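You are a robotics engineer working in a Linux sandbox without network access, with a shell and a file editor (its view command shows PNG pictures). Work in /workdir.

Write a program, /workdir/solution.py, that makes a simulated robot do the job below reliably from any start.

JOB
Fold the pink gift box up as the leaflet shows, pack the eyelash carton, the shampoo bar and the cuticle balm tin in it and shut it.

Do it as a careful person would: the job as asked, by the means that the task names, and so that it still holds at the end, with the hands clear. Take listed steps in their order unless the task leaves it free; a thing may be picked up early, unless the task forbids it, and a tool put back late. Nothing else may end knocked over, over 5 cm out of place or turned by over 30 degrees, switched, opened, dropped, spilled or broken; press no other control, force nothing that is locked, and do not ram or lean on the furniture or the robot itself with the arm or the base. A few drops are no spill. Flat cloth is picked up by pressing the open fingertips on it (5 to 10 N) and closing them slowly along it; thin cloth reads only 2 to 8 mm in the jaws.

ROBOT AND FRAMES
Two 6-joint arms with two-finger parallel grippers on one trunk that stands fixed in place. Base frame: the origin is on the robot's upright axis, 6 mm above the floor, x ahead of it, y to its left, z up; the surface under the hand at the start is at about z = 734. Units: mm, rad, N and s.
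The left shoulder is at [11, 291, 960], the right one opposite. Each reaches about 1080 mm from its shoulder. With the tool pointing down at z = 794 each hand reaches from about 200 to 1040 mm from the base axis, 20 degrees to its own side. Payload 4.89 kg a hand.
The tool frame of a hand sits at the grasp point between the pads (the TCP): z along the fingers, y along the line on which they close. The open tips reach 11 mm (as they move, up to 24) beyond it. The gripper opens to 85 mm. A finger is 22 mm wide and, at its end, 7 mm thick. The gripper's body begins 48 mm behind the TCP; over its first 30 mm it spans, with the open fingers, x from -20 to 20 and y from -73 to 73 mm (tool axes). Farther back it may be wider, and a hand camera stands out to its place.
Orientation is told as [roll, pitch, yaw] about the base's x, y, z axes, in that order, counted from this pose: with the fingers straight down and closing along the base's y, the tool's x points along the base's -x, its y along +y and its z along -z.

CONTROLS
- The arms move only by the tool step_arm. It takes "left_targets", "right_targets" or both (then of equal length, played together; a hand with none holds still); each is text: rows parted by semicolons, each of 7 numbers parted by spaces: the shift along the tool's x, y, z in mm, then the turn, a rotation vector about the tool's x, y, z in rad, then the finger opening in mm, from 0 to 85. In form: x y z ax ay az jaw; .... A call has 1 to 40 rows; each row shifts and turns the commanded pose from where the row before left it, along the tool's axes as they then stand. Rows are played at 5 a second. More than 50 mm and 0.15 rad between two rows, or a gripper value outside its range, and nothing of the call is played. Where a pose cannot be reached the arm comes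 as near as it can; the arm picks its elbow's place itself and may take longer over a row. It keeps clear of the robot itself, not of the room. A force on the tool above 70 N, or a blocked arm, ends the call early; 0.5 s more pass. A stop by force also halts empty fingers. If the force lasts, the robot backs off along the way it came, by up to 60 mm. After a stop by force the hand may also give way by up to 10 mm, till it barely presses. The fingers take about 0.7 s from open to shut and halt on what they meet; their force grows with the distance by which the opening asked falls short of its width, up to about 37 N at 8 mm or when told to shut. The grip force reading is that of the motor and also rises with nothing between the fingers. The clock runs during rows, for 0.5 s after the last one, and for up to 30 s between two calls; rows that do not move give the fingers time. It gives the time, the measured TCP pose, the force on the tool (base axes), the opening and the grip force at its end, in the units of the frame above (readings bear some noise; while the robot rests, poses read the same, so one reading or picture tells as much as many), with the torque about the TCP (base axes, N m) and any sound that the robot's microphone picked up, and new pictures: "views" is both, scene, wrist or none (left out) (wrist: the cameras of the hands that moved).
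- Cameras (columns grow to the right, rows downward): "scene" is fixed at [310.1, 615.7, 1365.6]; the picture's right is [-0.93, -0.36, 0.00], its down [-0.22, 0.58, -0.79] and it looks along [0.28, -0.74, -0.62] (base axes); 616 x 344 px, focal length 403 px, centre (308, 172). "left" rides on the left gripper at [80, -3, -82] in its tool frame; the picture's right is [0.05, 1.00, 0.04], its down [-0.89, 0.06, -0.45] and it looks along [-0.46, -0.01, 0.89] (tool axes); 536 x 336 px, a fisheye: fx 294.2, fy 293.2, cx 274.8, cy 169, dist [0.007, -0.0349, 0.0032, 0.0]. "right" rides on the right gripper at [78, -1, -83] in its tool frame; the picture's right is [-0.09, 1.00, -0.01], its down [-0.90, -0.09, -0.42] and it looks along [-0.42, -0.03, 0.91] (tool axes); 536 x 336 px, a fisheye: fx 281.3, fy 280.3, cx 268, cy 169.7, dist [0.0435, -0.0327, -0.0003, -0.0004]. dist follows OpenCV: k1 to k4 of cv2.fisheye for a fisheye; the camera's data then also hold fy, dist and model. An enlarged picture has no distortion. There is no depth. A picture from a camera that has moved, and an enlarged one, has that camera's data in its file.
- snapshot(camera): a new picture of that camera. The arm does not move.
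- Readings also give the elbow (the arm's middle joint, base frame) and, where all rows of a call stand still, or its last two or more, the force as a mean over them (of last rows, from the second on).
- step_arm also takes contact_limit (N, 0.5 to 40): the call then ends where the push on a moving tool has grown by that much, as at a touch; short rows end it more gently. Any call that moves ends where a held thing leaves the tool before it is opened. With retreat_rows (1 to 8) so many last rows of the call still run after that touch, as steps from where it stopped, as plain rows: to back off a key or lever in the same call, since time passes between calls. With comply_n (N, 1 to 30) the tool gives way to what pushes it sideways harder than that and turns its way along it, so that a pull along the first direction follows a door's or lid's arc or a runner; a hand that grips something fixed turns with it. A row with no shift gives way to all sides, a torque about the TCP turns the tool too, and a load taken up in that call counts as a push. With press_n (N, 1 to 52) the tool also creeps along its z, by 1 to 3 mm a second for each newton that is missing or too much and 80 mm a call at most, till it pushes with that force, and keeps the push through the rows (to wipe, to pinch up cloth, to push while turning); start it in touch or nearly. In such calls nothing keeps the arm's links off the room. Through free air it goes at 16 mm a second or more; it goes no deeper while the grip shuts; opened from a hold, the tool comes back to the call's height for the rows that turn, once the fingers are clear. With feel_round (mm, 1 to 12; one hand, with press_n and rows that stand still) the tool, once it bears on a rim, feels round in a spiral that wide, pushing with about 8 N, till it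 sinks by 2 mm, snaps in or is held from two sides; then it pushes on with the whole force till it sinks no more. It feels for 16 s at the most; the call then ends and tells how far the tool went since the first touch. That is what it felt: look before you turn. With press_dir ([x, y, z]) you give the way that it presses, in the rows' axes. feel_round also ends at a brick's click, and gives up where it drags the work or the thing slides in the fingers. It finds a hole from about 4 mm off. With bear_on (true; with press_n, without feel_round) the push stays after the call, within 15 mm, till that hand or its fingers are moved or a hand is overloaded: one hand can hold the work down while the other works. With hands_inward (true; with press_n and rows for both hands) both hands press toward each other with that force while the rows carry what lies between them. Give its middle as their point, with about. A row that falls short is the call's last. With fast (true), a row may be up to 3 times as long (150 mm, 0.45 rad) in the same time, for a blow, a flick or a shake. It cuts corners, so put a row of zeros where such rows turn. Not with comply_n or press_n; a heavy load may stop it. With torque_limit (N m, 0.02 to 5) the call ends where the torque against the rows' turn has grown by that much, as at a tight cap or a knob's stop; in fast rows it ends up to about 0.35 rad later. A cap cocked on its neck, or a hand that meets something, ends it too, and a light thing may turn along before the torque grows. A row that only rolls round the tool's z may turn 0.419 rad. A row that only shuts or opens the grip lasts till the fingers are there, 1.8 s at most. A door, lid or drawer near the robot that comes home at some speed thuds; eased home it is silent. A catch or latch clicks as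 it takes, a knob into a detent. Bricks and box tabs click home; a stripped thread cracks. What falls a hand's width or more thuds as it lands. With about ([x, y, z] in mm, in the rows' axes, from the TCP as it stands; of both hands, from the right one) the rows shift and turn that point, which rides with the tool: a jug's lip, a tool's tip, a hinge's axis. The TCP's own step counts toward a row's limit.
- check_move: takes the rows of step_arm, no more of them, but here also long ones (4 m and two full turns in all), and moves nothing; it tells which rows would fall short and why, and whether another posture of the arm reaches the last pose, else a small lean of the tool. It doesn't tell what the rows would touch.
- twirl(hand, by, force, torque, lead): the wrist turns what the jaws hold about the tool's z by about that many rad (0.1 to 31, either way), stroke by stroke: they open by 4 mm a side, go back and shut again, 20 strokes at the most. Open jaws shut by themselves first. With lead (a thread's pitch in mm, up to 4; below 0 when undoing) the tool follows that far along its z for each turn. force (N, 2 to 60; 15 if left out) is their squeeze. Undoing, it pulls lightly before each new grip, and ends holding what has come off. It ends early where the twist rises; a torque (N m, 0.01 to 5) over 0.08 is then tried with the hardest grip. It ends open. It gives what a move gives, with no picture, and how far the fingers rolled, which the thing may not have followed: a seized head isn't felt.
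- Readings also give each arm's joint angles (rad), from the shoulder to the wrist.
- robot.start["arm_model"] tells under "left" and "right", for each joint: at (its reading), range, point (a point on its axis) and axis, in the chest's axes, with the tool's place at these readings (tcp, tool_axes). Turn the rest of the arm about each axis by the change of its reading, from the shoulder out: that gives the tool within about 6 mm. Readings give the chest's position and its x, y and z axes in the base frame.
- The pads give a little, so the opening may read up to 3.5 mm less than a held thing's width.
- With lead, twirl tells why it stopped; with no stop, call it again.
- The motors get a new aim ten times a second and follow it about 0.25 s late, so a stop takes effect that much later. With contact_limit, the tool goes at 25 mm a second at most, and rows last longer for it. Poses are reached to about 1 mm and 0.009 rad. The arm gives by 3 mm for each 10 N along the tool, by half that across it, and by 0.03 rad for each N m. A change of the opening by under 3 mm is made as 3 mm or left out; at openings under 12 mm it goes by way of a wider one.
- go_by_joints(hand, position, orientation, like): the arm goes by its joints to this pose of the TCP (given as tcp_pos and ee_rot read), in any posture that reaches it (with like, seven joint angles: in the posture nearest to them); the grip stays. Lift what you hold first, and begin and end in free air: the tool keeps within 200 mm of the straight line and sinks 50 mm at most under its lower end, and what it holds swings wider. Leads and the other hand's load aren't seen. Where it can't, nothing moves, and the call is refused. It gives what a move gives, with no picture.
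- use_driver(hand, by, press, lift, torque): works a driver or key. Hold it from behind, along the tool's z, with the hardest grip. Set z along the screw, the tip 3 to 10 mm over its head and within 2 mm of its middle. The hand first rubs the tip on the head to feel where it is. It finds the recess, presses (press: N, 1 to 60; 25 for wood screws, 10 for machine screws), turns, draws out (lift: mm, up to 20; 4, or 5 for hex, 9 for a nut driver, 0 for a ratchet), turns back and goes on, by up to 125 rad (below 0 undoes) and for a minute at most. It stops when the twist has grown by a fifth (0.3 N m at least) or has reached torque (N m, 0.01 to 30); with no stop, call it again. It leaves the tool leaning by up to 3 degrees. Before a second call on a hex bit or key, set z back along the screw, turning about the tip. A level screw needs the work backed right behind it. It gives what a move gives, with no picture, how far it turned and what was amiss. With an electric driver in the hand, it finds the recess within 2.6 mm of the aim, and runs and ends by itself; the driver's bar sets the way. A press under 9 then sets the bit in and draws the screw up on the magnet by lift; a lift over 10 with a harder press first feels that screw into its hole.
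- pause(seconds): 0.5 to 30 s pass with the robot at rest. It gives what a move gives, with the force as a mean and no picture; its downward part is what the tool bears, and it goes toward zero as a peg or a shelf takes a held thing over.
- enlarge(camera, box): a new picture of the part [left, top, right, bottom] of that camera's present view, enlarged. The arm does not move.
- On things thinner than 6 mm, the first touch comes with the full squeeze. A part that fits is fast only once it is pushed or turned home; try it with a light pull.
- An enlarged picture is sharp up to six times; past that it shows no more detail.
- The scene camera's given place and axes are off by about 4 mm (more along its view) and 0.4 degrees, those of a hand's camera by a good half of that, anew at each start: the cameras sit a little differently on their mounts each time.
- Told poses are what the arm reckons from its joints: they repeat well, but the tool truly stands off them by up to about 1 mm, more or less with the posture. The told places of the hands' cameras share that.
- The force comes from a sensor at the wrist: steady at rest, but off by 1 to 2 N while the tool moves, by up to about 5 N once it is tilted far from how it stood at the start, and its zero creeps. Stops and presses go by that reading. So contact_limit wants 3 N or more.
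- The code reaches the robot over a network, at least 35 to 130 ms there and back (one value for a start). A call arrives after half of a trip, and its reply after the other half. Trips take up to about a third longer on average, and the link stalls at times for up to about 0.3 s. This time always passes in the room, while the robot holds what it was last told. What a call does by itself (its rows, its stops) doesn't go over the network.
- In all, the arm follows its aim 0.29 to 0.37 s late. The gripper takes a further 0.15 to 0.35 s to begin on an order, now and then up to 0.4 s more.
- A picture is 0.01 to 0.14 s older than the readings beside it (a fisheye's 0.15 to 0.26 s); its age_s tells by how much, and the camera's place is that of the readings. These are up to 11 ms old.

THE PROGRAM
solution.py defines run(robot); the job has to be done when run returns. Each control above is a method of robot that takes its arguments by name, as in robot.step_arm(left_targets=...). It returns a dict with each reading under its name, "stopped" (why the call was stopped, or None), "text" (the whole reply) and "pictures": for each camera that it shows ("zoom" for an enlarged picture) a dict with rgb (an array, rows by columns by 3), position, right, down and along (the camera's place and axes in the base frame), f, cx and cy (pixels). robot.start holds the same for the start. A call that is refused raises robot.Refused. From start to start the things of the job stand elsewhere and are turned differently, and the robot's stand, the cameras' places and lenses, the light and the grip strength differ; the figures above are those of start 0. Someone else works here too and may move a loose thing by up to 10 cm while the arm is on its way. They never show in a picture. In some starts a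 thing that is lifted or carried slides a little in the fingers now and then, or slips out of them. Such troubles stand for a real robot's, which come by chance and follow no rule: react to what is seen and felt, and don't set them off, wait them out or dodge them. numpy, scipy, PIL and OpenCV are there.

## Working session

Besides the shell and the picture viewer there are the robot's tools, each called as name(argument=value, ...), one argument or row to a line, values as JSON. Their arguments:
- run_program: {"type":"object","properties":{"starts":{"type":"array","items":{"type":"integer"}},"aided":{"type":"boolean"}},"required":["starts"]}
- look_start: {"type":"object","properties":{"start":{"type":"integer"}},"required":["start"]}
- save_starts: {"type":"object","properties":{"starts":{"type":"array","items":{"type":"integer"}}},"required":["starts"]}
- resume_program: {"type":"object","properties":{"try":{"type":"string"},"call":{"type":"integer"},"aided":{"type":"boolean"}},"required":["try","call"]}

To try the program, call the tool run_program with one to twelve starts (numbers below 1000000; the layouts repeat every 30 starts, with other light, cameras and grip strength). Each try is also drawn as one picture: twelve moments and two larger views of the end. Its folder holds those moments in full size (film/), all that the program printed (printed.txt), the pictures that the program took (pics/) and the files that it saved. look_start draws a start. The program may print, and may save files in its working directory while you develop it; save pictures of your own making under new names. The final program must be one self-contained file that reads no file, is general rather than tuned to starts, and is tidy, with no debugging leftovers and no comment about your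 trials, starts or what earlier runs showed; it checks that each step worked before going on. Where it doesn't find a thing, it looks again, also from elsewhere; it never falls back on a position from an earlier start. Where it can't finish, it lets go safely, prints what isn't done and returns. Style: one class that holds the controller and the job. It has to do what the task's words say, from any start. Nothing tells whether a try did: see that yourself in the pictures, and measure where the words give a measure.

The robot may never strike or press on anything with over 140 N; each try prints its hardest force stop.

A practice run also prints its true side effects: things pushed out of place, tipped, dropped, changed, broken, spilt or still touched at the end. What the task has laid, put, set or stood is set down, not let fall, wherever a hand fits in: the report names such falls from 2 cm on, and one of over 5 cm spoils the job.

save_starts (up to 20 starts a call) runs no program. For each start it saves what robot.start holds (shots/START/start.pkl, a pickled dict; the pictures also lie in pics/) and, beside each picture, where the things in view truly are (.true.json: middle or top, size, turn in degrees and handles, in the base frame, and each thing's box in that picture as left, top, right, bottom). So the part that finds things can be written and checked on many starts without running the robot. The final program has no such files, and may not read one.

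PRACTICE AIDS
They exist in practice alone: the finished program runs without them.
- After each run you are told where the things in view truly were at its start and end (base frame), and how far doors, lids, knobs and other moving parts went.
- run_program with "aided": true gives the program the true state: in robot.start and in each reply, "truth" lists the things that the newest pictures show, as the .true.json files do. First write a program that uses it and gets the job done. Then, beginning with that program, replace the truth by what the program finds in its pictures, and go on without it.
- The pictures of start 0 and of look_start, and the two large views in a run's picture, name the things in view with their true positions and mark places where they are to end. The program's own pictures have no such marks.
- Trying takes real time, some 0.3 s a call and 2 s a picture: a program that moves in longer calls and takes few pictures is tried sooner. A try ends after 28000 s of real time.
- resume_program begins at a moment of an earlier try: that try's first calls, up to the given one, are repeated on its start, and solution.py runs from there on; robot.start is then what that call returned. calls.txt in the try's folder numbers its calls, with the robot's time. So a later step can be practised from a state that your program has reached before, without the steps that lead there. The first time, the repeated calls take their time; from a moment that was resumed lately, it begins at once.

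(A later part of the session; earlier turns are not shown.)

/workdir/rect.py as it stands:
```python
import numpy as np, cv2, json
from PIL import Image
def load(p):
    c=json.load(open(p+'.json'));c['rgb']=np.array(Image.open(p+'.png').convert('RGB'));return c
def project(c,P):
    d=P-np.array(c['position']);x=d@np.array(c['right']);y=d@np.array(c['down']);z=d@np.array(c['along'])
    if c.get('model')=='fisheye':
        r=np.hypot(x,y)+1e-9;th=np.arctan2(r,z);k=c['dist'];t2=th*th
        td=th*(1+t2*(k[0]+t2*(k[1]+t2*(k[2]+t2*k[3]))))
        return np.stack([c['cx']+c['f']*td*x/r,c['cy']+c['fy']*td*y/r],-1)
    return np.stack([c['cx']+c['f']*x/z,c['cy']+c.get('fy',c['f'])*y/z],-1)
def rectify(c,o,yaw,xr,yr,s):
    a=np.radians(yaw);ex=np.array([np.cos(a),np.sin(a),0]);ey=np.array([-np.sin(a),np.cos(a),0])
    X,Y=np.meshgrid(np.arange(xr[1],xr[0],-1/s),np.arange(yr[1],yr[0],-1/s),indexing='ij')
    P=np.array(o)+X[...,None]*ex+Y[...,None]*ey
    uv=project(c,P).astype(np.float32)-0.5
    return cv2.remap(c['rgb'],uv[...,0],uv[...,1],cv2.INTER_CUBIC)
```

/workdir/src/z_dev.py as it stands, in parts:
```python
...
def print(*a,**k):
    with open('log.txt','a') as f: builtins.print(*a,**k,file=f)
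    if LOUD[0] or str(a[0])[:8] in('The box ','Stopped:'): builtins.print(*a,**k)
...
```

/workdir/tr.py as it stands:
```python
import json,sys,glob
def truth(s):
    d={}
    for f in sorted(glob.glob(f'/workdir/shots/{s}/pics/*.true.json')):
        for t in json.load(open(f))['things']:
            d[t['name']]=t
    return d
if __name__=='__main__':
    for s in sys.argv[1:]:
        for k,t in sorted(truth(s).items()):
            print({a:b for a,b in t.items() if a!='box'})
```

```bash
cd /workdir && ls runs | tail -14; d=$(ls -d runs/071_*69001*); ls $d $d/film $d/pics | head -120; sed -n 135,190p $d/calls.txt | cut -c1-220
```

```text
069_start42015
069_start45018
069_start48005
070_start24006
071_start51000
071_start54007
071_start57009
071_start60017
071_start63019
071_start66027
071_start69001
071_start72011
071_start75016
071_start78028
runs/071_start69001:
calls.txt
film
film.png
pics
printed.txt
solution.py

runs/071_start69001/film:
00_0s.png
01_19s.png
02_43s.png
03_62s.png
04_94s.png
05_112s.png
06_148s.png
07_178s.png
08_229s.png
09_273s.png
10_346s.png
11_389s.png

runs/071_start69001/pics:
000_left.json
000_left.png
000_right.json
000_right.png
000_scene.json
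000_scene.png
004_zoom.json
004_zoom.png
007_zoom.json
007_zoom.png
011_zoom.json
011_zoom.png
016_zoom.json
016_zoom.png
020_zoom.json
020_zoom.png
023_zoom.json
023_zoom.png
036_zoom.json
036_zoom.png
039_zoom.json
039_zoom.png
064_zoom.json
064_zoom.png
068_zoom.json
068_zoom.png
081_zoom.json
081_zoom.png
084_zoom.json
084_zoom.png
096_zoom.json
096_zoom.png
100_zoom.json
100_zoom.png
109_zoom.json
109_zoom.png
112_zoom.json
112_zoom.png
126_zoom.json
126_zoom.png
129_zoom.json
129_zoom.png
139_zoom.json
139_zoom.png
142_zoom.json
142_zoom.png
155_zoom.json
155_zoom.png
159_zoom.json
159_zoom.png
176_zoom.json
176_zoom.png
180_zoom.json
180_zoom.png
197_zoom.json
197_zoom.png
201_zoom.json
201_zoom.png
218_zoom.json
218_zoom.png
221_zoom.json
221_zoom.png
135 284.9 s step_arm
136 285.7 s step_arm
137 292.4 s step_arm
138 293.9 s step_arm
139 295.8 s step_arm
140 301.6 s step_arm
141 304.1 s step_arm
142 306.2 s step_arm
143 307.2 s pause
144 307.3 s enlarge
145 309.4 s step_arm
146 310.5 s pause
147 310.6 s enlarge
148 313.7 s step_arm
149 314.8 s step_arm
150 316.1 s step_arm
151 317.2 s step_arm
152 319.3 s step_arm
153 320.2 s step_arm
154 321.1 s step_arm
155 321.9 s step_arm
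156 328.6 s step_arm
157 330.1 s step_arm
158 332.0 s step_arm
159 337.7 s step_arm
160 340.1 s step_arm
161 343.1 s step_arm
162 344.2 s pause
163 344.2 s enlarge
164 346.5 s step_arm
165 347.5 s pause
166 347.6 s enlarge
167 351.6 s step_arm
168 352.7 s step_arm
169 354.2 s step_arm
170 355.0 s step_arm
171 356.9 s step_arm
172 357.8 s step_arm
173 358.7 s step_arm
174 359.6 s step_arm
175 366.2 s step_arm
176 367.7 s step_arm
177 369.6 s step_arm
178 375.3 s step_arm
179 377.8 s step_arm
180 379.9 s step_arm
181 380.9 s pause
182 381.0 s enlarge
183 383.1 s step_arm
184 384.2 s pause
185 384.2 s enlarge
186 386.4 s step_arm
187 389.3 s step_arm
```

```bash
cd /workdir && cat src/b_see.py; cat src/z_dev.py; cat t_full.py
```

```text
    # ---- seeing ----

    @staticmethod
    def smoothed(picture, s=None):
        return {**picture, 'hand': s, 'smooth': cv2.GaussianBlur(np.float32(picture['rgb']), (0, 0), 1)}

    def picture(self, s):
        """A picture without distortion from a hand's camera, once the hand has come to rest."""
        self.wait(0.5)
        reply = self.note(self.robot.enlarge(camera=HAND[s], box=[100, 0, 436, 336]))
        return self.smoothed(reply['pictures']['zoom'], s)

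    def easiest_heading(self, s, target):
        return bearing(*(target - self.shoulder(s))[:2])

    def look_at(self, s, target, heading, slant, distance):
        """A picture of a point (base frame), looking along a heading and by `slant` off the vertical."""
        easiest = self.easiest_heading(s, target)
        heading = easiest - s * np.clip(s * wrapped(easiest - heading), s * (easiest - bearing(*target[:2])), 140)
        for _ in range(60):
            rot = turn('z', heading) @ turn('y', 17 - slant) @ DOWN
            eye = target - distance * (turn('z', heading) @ [sin(slant), 0, -cos(slant)])
            place = eye - rot @ [79, 0, -82]
            if self.posture(s, place, rot)[0] > 25 and self.from_shoulder(-s, eye) > 330:
                break
            heading += np.clip(easiest - heading, -3, 3)
            slant += 0.3
        self.go(s, (place, rot, 85))
        return self.picture(s)

    def look_at_box(self, s, azimuths=(0, 50)):
        """Pictures of the box, from as near its front as the other arm allows round to the hand's side."""
        first = max(25, s * wrapped(self.known['yaw'] - bearing(*self.origin[:2])) + 8)
        return [self.look_at(s, self.to_base(s, (10, 20, 65)), self.known['yaw'] - s * (first + azimuth), 45, 370)
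                for azimuth in azimuths]

    def find_blank(self):
        """Finds the flat blank, and by its outline how the hands' cameras sit on their mounts."""
        spread = {'x': 20, 'y': 20, 'z': 15, 'yaw': 5}
        pictures = [self.smoothed(picture) for picture in self.robot.start['pictures'].values()]
        for ahead in (None, 500, 700):
            if ahead:
                pictures = [self.look_at(s, np.array([ahead, 240 * s, TABLE_HEIGHT]), 0, 30, 550) for s in HAND]
                pictures.append(self.smoothed(self.robot.snapshot(camera='scene')['pictures']['scene']))
            state = search({**self.known, 'x': 600, 'y': 0, 'z': TABLE_HEIGHT}, pictures, 575, 180, 25)
            state = fit(search(state, pictures, 30, 12, 10), pictures, spread, (10, 6))
            if not is_seen(state, pictures, 0.3):
                continue
            self.known, close = state, []
            for s in HAND:
                target = self.to_base(s, (50, 0, 0))
                close += [self.look_at(s, target, self.easiest_heading(s, target) - s * azimuth, slant, 400)
                          for azimuth, slant in ((-30, 40), (30, 20), (90, 40))]
                self.stand_aside(s)
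            state = fit(fit(state, close, spread, (14, 7)), close, {**spread, **dict.fromkeys(MOUNTS, 2.5)}, (7, 4, 3))
            if all(is_seen(state, [picture], 0.4) for picture in close):
                self.known = state
                return
        raise RuntimeError('the flat box was not found')

    def inspect(self, s, *steps):
        """Sees where the box is and how far some steps, each {panel: the angle it should bring}, have come.

        Each panel is sought between that angle and its last known one. A box that has slid is no longer held.
        """
        def merit(trial):
            hits, due = agreement(trial, pictures)
            return hits - 0.6 * due

        for azimuths, span in (((0, 50), 0), ((70, 20), 120), ((0, 40, 80), 200)):
            pictures = self.look_at_box(s, azimuths)
            state = {**self.known, **{panel: angle for step in steps for panel, angle in step.items()}}
            if span:
                state = search(state, pictures, span, 45, 10)
            for step in steps or [{}]:
                spread = {'x': 6, 'y': 6, 'yaw': 3, BACK: 3, FRONT: 3, 'lid': 6, **dict.fromkeys(step, 15)}
                trials = [fit({**state, **{panel: angle + short * (self.known[panel] - angle)
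                                           for panel, angle in step.items()}}, pictures, spread, (14, 8, 4))
                          for short in np.linspace(0, 1, 5 if step else 1)]
                state = max(trials, key=lambda trial: merit(trial) + 5 * (trial is trials[0]))
            if is_seen(state, pictures):
                held, self.known = self.tip(-s), state
                if np.linalg.norm(self.tip(-s) - held) > 10:
                    self.pinned.clear()
                return
        raise RuntimeError('the box was lost from sight')

    def item_at(self, kind, place):
        """One of the goods at its usual size, standing on a place."""
        return {**{key: self.known[key] for key in MOUNTS}, 'heading': 0, **kind, **dict(zip('xyz', place)),
                'outline': item_outline, 'contrast': item_edges}

    def grip_heading(self, s, item):
        """Of the headings along an item, the one that suits the arm best."""
        easiest = self.easiest_heading(s, place_of(item))
        return easiest if item['round'] else easiest + wrapped(item['heading'] - easiest, 180)

    def likely_places(self, s, kind):
        """Where an item may lie: where goods were last seen or lost, then where it seems to show from high above."""
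        yield from self.hints[::-1][:2]
        for aside in (400, 200, 600):
            glimpses = []
            for ahead in (540, 780):
                target = np.array([ahead, self.known['y'] + s * aside, self.known['z'] + 6])
                picture = self.look_at(s, target, self.easiest_heading(s, target), 25, 540)
                glimpses.append(spot(self.item_at(kind, target), [picture], 280))
            for item, likeness in sorted(glimpses, key=lambda glimpse: -glimpse[1]):
                if likeness > 0.75 * kind['likeness'] and self.within_reach(s, item):
                    yield place_of(item)

    def within_reach(self, s, item):
        """Whether the hand could take an item from where it seems to lie."""
        in_box = np.all(np.abs(self.to_box(s, place_of(item))[:2]) < (60, 100))
        return not in_box and 250 < self.from_shoulder(s, place_of(item)) < 1030

    def find_item(self, s, kind):
        """One of the goods, as measured in pictures from three sides, or None."""
        for x, y, _ in self.likely_places(s, kind):
            target = np.array([x, y, self.known['z'] + 6])
            heading = self.easiest_heading(s, target)
            pictures = [self.look_at(s, target, heading + azimuth, 35, 330) for azimuth in (55, -55)]
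            item, likeness = spot(self.item_at(kind, target), pictures, 220)
            if likeness < 0.75 * kind['likeness'] or not self.within_reach(s, item):
                continue
            if np.linalg.norm(place_of(item) - target) > 100:
                pictures = [self.look_at(s, place_of(item), heading + azimuth, 35, 330) for azimuth in (-55, 55)]
            pictures.append(self.look_at(s, place_of(item) + [0, 0, 9], self.grip_heading(s, item), 25, 230))
            item = fit(item, pictures, ITEM_SPREAD, (10, 6, 3))
            if is_seen(item, pictures, 0.7) and spot(item, pictures, 4)[1] > kind['likeness']:
                self.hints.append(place_of(item))
                return item
        return None


import pickle
np.set_printoptions(suppress=True,precision=1,linewidth=220)
I=lambda v:'('+','.join('%d'%round(x) for x in v)+')'
KEY={'fw':('wall',-1),'bw':('wall',1),'l':'lid','tf':'tuck'}
for _c,_s in(('l',1),('r',-1)):
    KEY.update({_c+'fe':('ear',_s,-1),_c+'be':('ear',_s,1),_c+'ow':('outer',_s),_c+'wt':('top',_s),_c+'iw':('inner',_s),_c+'lw':('wing',_s)})
AB={v:k for k,v in KEY.items()}
_spot=spot
import builtins
LOUD=[False];LAST=[0];HEADS=set()
def print(*a,**k):
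    with open('log.txt','a') as f: builtins.print(*a,**k,file=f)
    if LOUD[0] or str(a[0])[:8] in('The box ','Stopped:'): builtins.print(*a,**k)
def spot(item,pictures,span):
    r=LAST[0]=_spot(item,pictures,span);print('spot%d=%.2f'%(span,r[1]),end=' ');return r
class Log(GiftBoxJob):
    """prints truth beside the estimates and saves the pictures; changes nothing"""
    trace=False
    def __init__(s,robot):
        s.T={};s.n=0;s.fresh=set();s.old={};s.tag='blank';super().__init__(robot);s.n=-1;s.note(robot.start)
    def note(s,r):
        s.n+=1
        if r.get('truth'): s.fresh=set()
        for t in r.get('truth') or []:
            n=t['name'].replace('pink gift box ','')
            if 'now' in t: n=''.join(w[0] for w in n.split())
            s.T[n]=t;s.fresh.add(n)
        if s.n and 'left_tcp_pos' in r:
            odd=[re.sub(r'the readings.*|the commanded.*','',l)[:130] for l in r['text'].split('\n') if (':' not in l[:28] or 'heard' in l) and 'allow a turn' not in l and 'picture' not in l and 'as much as was asked' not in l and l.strip()]
            for l in r['text'].split('\n'):
                hd=re.sub(r'[-\d.]+','',l)[:16]
                if hd not in HEADS: HEADS.add(hd);open('heads.txt','a').write('%d %s\n'%(s.n,l[:200]))
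            if odd: print('\n  ![%d]'%s.n,re.sub(r'out of reach, approached.*?: row \d+ |the arm would |the readings.*|the commanded.*',r'',' + '.join(odd)),s.where())
        return super().note(r)
    def where(s):
        import sys
        f=sys._getframe(2)
        while f.f_code.co_name in('play','go','wait','note'): f=f.f_back
        return '@%s+%d'%(f.f_code.co_name,f.f_lineno-f.f_code.co_firstlineno)
    def picture(s,h):
        p=super().picture(h)
        pickle.dump(dict(p,smooth=None,rgb=cv2.imencode('.png',p['rgb'])[1],truth=dict(s.T),fresh=s.fresh,known={k:v for k,v in s.known.items() if not callable(v)},tag=s.tag),open('v%03d.pkl'%s.n,'wb'))
        return p
    def changes(s):
        new={n:t['now'] for n,t in sorted(s.T.items()) if 'now' in t and abs(t['now']-s.old.get(n,0))>2.5};s.old.update(new)
        return new
    def st(s,tag=''):
        for c in ['scene']+[HAND[h] for h in HAND if h not in s.pinned][:1]: s.note(s.robot.snapshot(camera=c))
        d=s.to_box(1,np.array(s.T['pink gift box']['centre']))[:2]
        print('<%s %s%s>'%(tag,' '.join('%s=%.0f'%q for q in s.changes().items()),(' box'+I(d) if abs(d).max()>3 else '')))
    def side(s,h,tag=''):
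        s.note(s.robot.snapshot(camera='scene'));s.note(s.robot.snapshot(camera=HAND[h]));c=HAND[h][0]
        print('%s w%.1f f%.0f F%s'%(tag,s.width(h),s.reading[HAND[h]+'_finger_force'],I(s.force(h))),*('%.1f%s'%(s.T[c+n]['now'],'?'*(c+n not in s.fresh)) for n in('ow','wt','iw')))
    def go(s,h,*a,**k):
        r=super().go(h,*a,**k)
        if s.trace: s.st('%d tip%s F%s w%.0f'%(s.n,I(s.tip(h)),I(s.force(h)),s.width(h)))
        return r
    def report(s,keys=()):
        ch=s.changes();b=s.T.get('pink gift box');k=s.known
        e=[k['x']-b['centre'][0],k['y']-b['centre'][1],wrapped(k['yaw']-b['yaw']-90)] if b else [0]
        names=[AB[a] for a in keys if s.known[a]>0 or a=='lid']
        print('[%d]'%s.n,('ERR'+I(e)+' ')*(np.abs(e).max()>2).item()+' '.join(['%s=%.0f/%.0f'%(n,k[KEY[n]],s.T.get(n,{}).get('now',np.nan)) for n in names]+['%s/%.0f'%q for q in ch.items() if q[0] not in names]),end='\n' if keys else ' ')
        pickle.dump({a:{k:v for k,v in getattr(s,a).items() if not callable(v)} for a in('known','aim','jaw','pinned','way_out')}|{'hints':s.hints},open('k%03d.pkl'%s.n,'wb'))
    def find_blank(s):
        super().find_blank();s.report();print('z %.1f'%(s.known['z']+1.4-s.T['pink gift box']['centre'][2]) if s.T else '')
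    def inspect(s,h,*steps):
        s.tag={k:v for st in steps for k,v in st.items()};super().inspect(h,*steps);s.report(s.tag)
    def look_at_box(s,h,az=(0,50)):
        if az!=(0,50): print('RELOOK',end=' ')
        return super().look_at_box(h,az)
    def slide(s,way):
        print('SLIDE %.0f'%way,end=' ');o=s.origin;y=s.known['yaw'];super().slide(way);print('moved',I(s.origin-o),'%.1f'%(s.known['yaw']-y))
    def tip(s,h,pad=0):
        import sys
        r=super().tip(h,pad)
        if sys._getframe(1).f_code.co_name in('table_reaches_past_flap','feel_table'): print('%s%.1f'%(sys._getframe(1).f_code.co_name[:4],r[2]),end=' ')
        return r
    def lock_side(s,h):
        super().lock_side(h);print('' if s.clicks==2 else 'NOLOCK ',end='')
    def find_item(s,h,kind):
        s.tag=kind['name'];print('\n'+s.tag[:7],end=' ');it=super().find_item(h,kind);t=s.T.get(s.tag)
        if not it: print('NOTFOUND',end=' ')
        elif t: print('[%d] err'%s.n,np.array([it['x']-t['centre'][0],it['y']-t['centre'][1],wrapped(it['heading']-t['yaw'],180)*(not it['round']),it['width']-t['size'][1]]),end=' ')
        return it
    def pick(s,h,item):
        r=super().pick(h,item);print('pick %s w%.1f f%.1f'%(r or 'FAILED',s.width(h)-item['width'],s.reading[HAND[h]+'_finger_force']),end=' ');return r
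    def overhang(s,h,item):
        s.tag='held '+item['name'];o=super().overhang(h,item);t=s.T.get(item['name']);p,R=s.pose(h);tip=p+R[:,2]*tip_length(s.width(h))
        pickle.dump((p,R,s.width(h),{k:v for k,v in item.items() if not callable(v)}),open('h%03d.pkl'%s.n,'wb'))
        print('over%.0f'%o,t and '/%.0f,z%.0f'%((t['centre']-tip)@unit(R[:,0]*[-1,-1,0]),t['foot_top_z'][0]-tip[2]),end=' ');return o
    def let_go(s,h):
        print('\n   at',I(s.tip(h)),'F',I(s.force(h)),end=' ');super().let_go(h)
    def put(s,*a,**k):
        r=super().put(*a,**k);print('' if r else 'PUTFAILED ',end='');return r
    def seen_in_box(s,h,item,*a):
        s.tag='in '+item['name'];r=super().seen_in_box(h,item,*a);t=s.T.get(item['name'])
        print('in' if r else 'NOTIN',I(s.to_box(1,place_of(LAST[0][0]))[:2]),t and (I(s.to_box(1,np.array(t['centre']))),int(wrapped(t['yaw']-s.known['yaw'],180)),t['tilt']),end=' ');return r
    def resume(s,blob):
        LOUD[0]=True
        for a,v in pickle.loads(blob).items():
            if a=='hints': s.hints=v
            else: getattr(s,a).update(v)
        s.note(s.robot.snapshot(camera='scene'));s.changes()
def run(robot):
    Log(robot).run()
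```

View /workdir/runs/071_start69001/film.png

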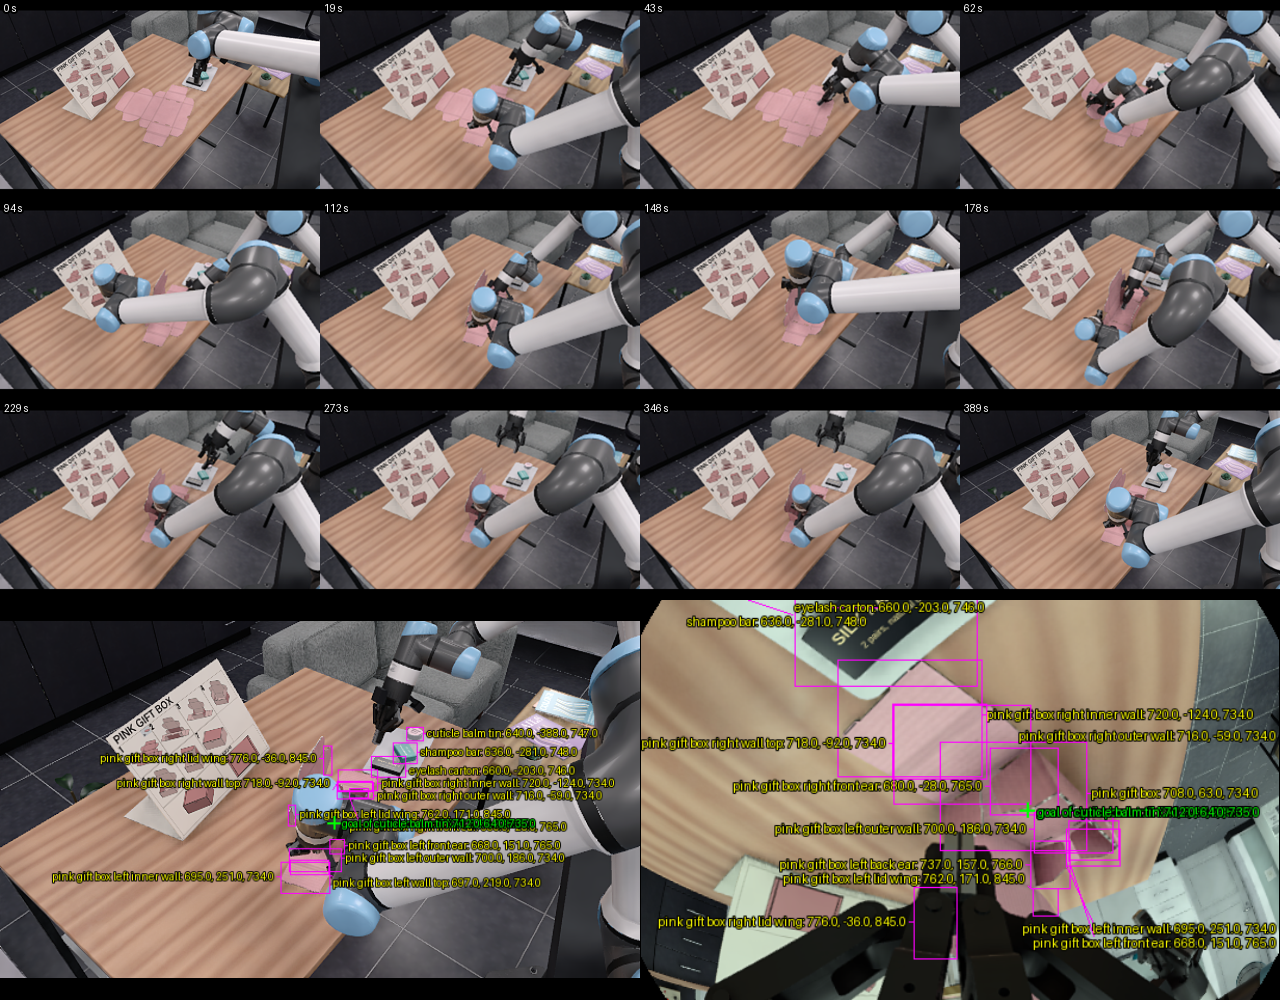

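```bash
cd /workdir && cat mont.py; python3 - <<'E'
import cv2,numpy as np
d='runs/071_start69001/pics/'
ims=[cv2.imread(d+'%s_zoom.png'%n) for n in('016','020','155','159','176','180','197','221')]
print([i.shape for i in ims])
ims=[cv2.resize(i,(448,448)) for i in ims]
cv2.imwrite('pics/m69001.png',np.vstack([np.hstack(ims[:4]),np.hstack(ims[4:])]))
E
```

```text
import sys
from PIL import Image
def mont(files,out,cols=2,scale=1):
    ims=[Image.open(f).convert('RGB') for f in files]
    w=max(i.width for i in ims);h=max(i.height for i in ims)
    rows=(len(ims)+cols-1)//cols
    W=Image.new('RGB',(w*cols,h*rows))
    for k,i in enumerate(ims): W.paste(i,(w*(k%cols),h*(k//cols)))
    if scale!=1: W=W.resize((int(W.width*scale),int(W.height*scale)),Image.LANCZOS)
    W.save(out)
if __name__=='__main__':
    mont(sys.argv[3:],'/workdir/pics/m.png',int(sys.argv[1]),float(sys.argv[2]))
[(536, 536, 3), (536, 536, 3), (536, 536, 3), (536, 536, 3), (536, 536, 3), (536, 536, 3), (536, 536, 3), (536, 536, 3)]
```

View /workdir/pics/m69001.png

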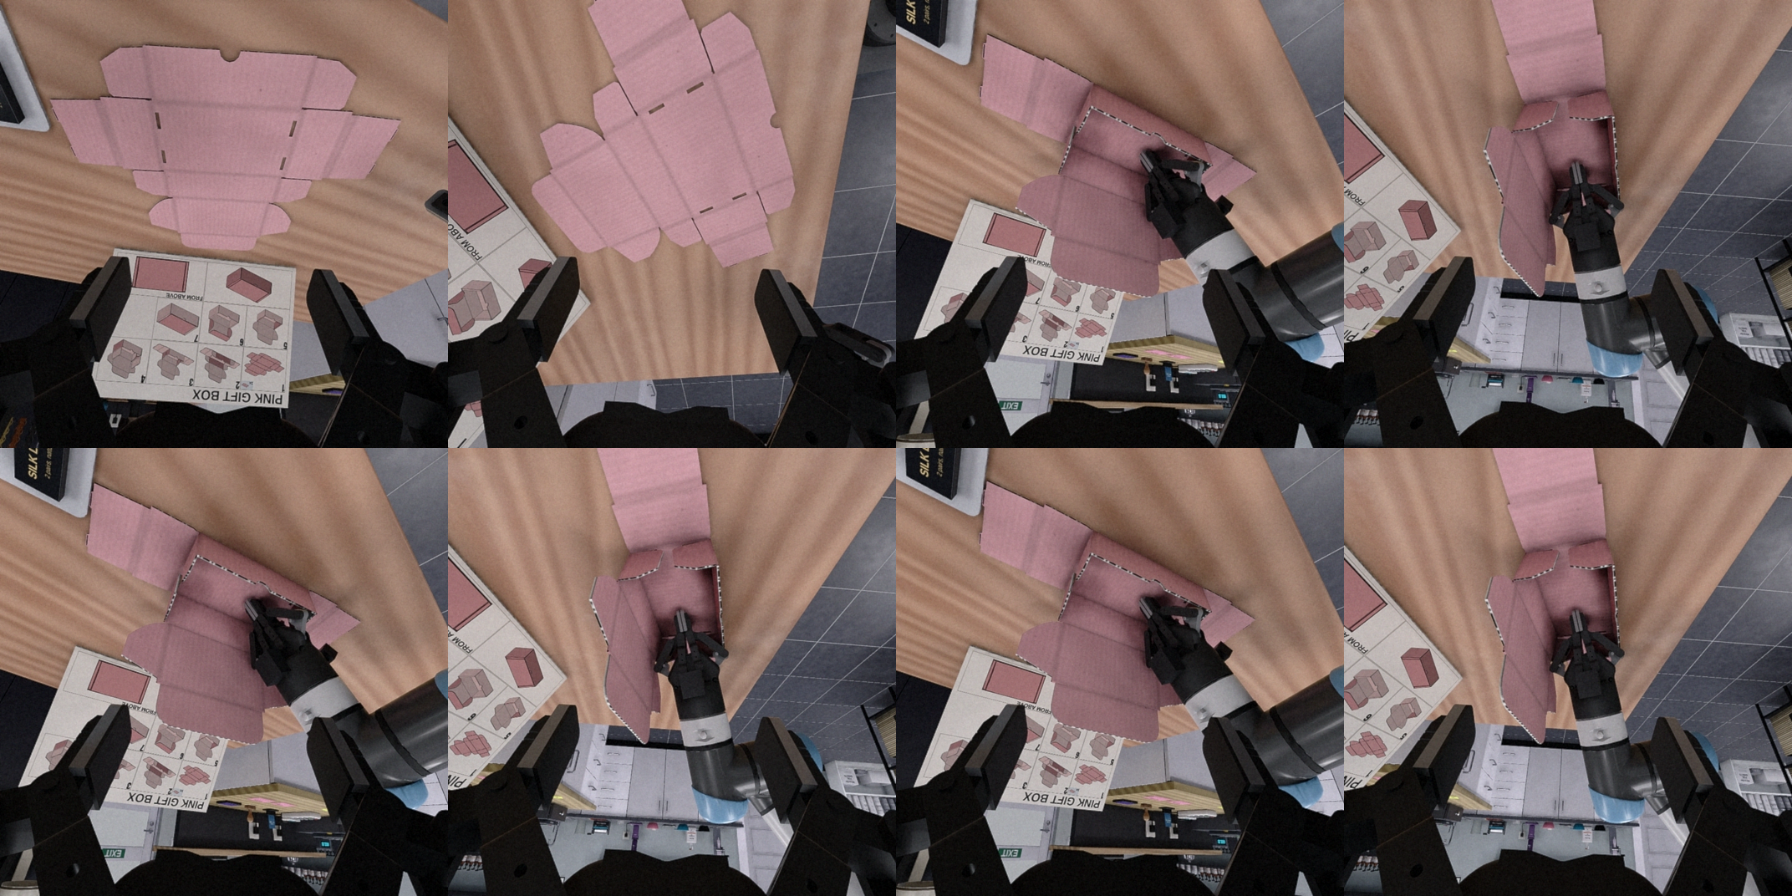

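```bash
cd /workdir; for d in runs/068_*; do echo -n "$d: "; grep -oE 'SLIDE [0-9]+|moved \S+ \S+|tabl[-0-9.]+|feel[-0-9.]+' $d/log.txt | tr '\n' ' '; echo; done; sed -n 112,136p runs/071_start69001/calls.txt | tr '\n' ';'; echo; cat e20.py | head -60; cat t.py
```

```text
runs/068_start12: feel1.2 tabl1.1 feel1.1 feel0.9 feel1.8 
runs/068_start13: feel0.9 SLIDE 110 moved (95,-52,0) 2.4 tabl0.3 feel0.9 feel1.0 feel0.8 
runs/068_start14: feel1.7 tabl1.1 feel1.4 feel1.3 feel1.4 
runs/068_start20: feel1.4 tabl-6.5 SLIDE 35 moved (36,-13,0) 1.1 tabl0.8 feel1.3 feel1.4 feel1.4 
runs/068_start21: feel1.4 SLIDE 32 moved (34,-6,0) 0.4 tabl-6.5 SLIDE 35 moved (38,-8,0) 0.8 tabl0.8 feel1.0 feel0.7 feel1.6 
runs/068_start25: feel0.0 SLIDE 99 moved (102,-19,0) 1.9 tabl-0.4 feel0.1 feel0.1 feel0.2 
112 231.9 s step_arm;113 233.0 s pause;114 233.1 s enlarge;115 237.1 s step_arm;116 241.3 s step_arm;117 247.9 s pause;118 250.2 s step_arm;119 253.3 s step_arm;120 257.8 s step_arm;121 264.3 s pause;122 267.5 s step_arm;123 270.0 s step_arm;124 271.0 s pause;125 271.1 s enlarge;126 273.2 s step_arm;127 274.3 s pause;128 274.3 s enlarge;129 277.9 s step_arm;130 278.9 s step_arm;131 280.3 s step_arm;132 281.2 s step_arm;133 283.1 s step_arm;134 284.0 s step_arm;135 284.9 s step_arm;136 285.7 s step_arm;
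import numpy as np,cv2,glob
from rect import *
from tr import truth
tiles=[]
for i in range(30):
    t=truth(i);b=t['pink gift box'];z=b['centre'][2]-1.4
    c=load(f'shots/{i}/pics/000_scene')
    s=0.25
    im=rectify(c,(0,b['centre'][1],z),0,(150,1200),(-650,550),s).copy()
    for x in (300,400): cv2.line(im,(0,int((1200-x)*s)),(12,int((1200-x)*s)),(0,255,0),1)
    cv2.putText(im,str(i),(4,16),0,0.6,(255,255,0),2)
    tiles.append(im)
    l=t.get('gift box leaflet');g=t.get('gift goods board')
    a=np.radians(b['yaw']+90);R=np.array([[np.cos(a),np.sin(a)],[-np.sin(a),np.cos(a)]])
    rel=lambda q:q and (*(R@(np.array(q['centre'][:2])-b['centre'][:2])).round().astype(int).tolist(),int((q['yaw']-b['yaw']+90)%180-90))
    print(i,[round(v) for v in b['centre'][:2]],round(b['yaw']+90),'leaflet',rel(l),l and round(l['centre'][0]),'board',rel(g))
print(l and l['size'],g and g['size'],set(k for i in range(30) for k in truth(i) if 'pink' not in k))
cv2.imwrite('pics/m.png',np.vstack([np.hstack(tiles[k:k+6]) for k in range(0,30,6)])[...,::-1])
D=Log
def main(self):
    self.holding=1,self.hold_rim,(95,)
    def see(tag):
        self.note(self.robot.snapshot(camera='right'));t=self.T['eyelash carton'];p,R=self.pose(-1);tip=p+R[:,2]*tip_length(self.width(-1))
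        print(tag,'dz%.1f tilt%s f%.1f;'%(t['centre'][2]-tip[2],t['tilt'],self.reading['right_finger_force']),end=' ')
    for over in (0,15,15):
        self.stand_aside(-1)
        it=self.find_item(-1,{**CARTON,'overhang':over})
        if not self.pick(-1,it): continue
        print('OVER',over,end=' ');see('lift');home=self.shifted(-1,(0,0,0))
        there=self.gripping(-1,self.to_base(-1,(-10,210,40)),self.known['yaw']+90,self.width(-1),self.jaw[-1])
        for k in range(2):
            self.go(-1,there,step=25);see('there');self.wait(3);self.go(-1,home,step=25);see('back')
        self.set_down(-1)
```

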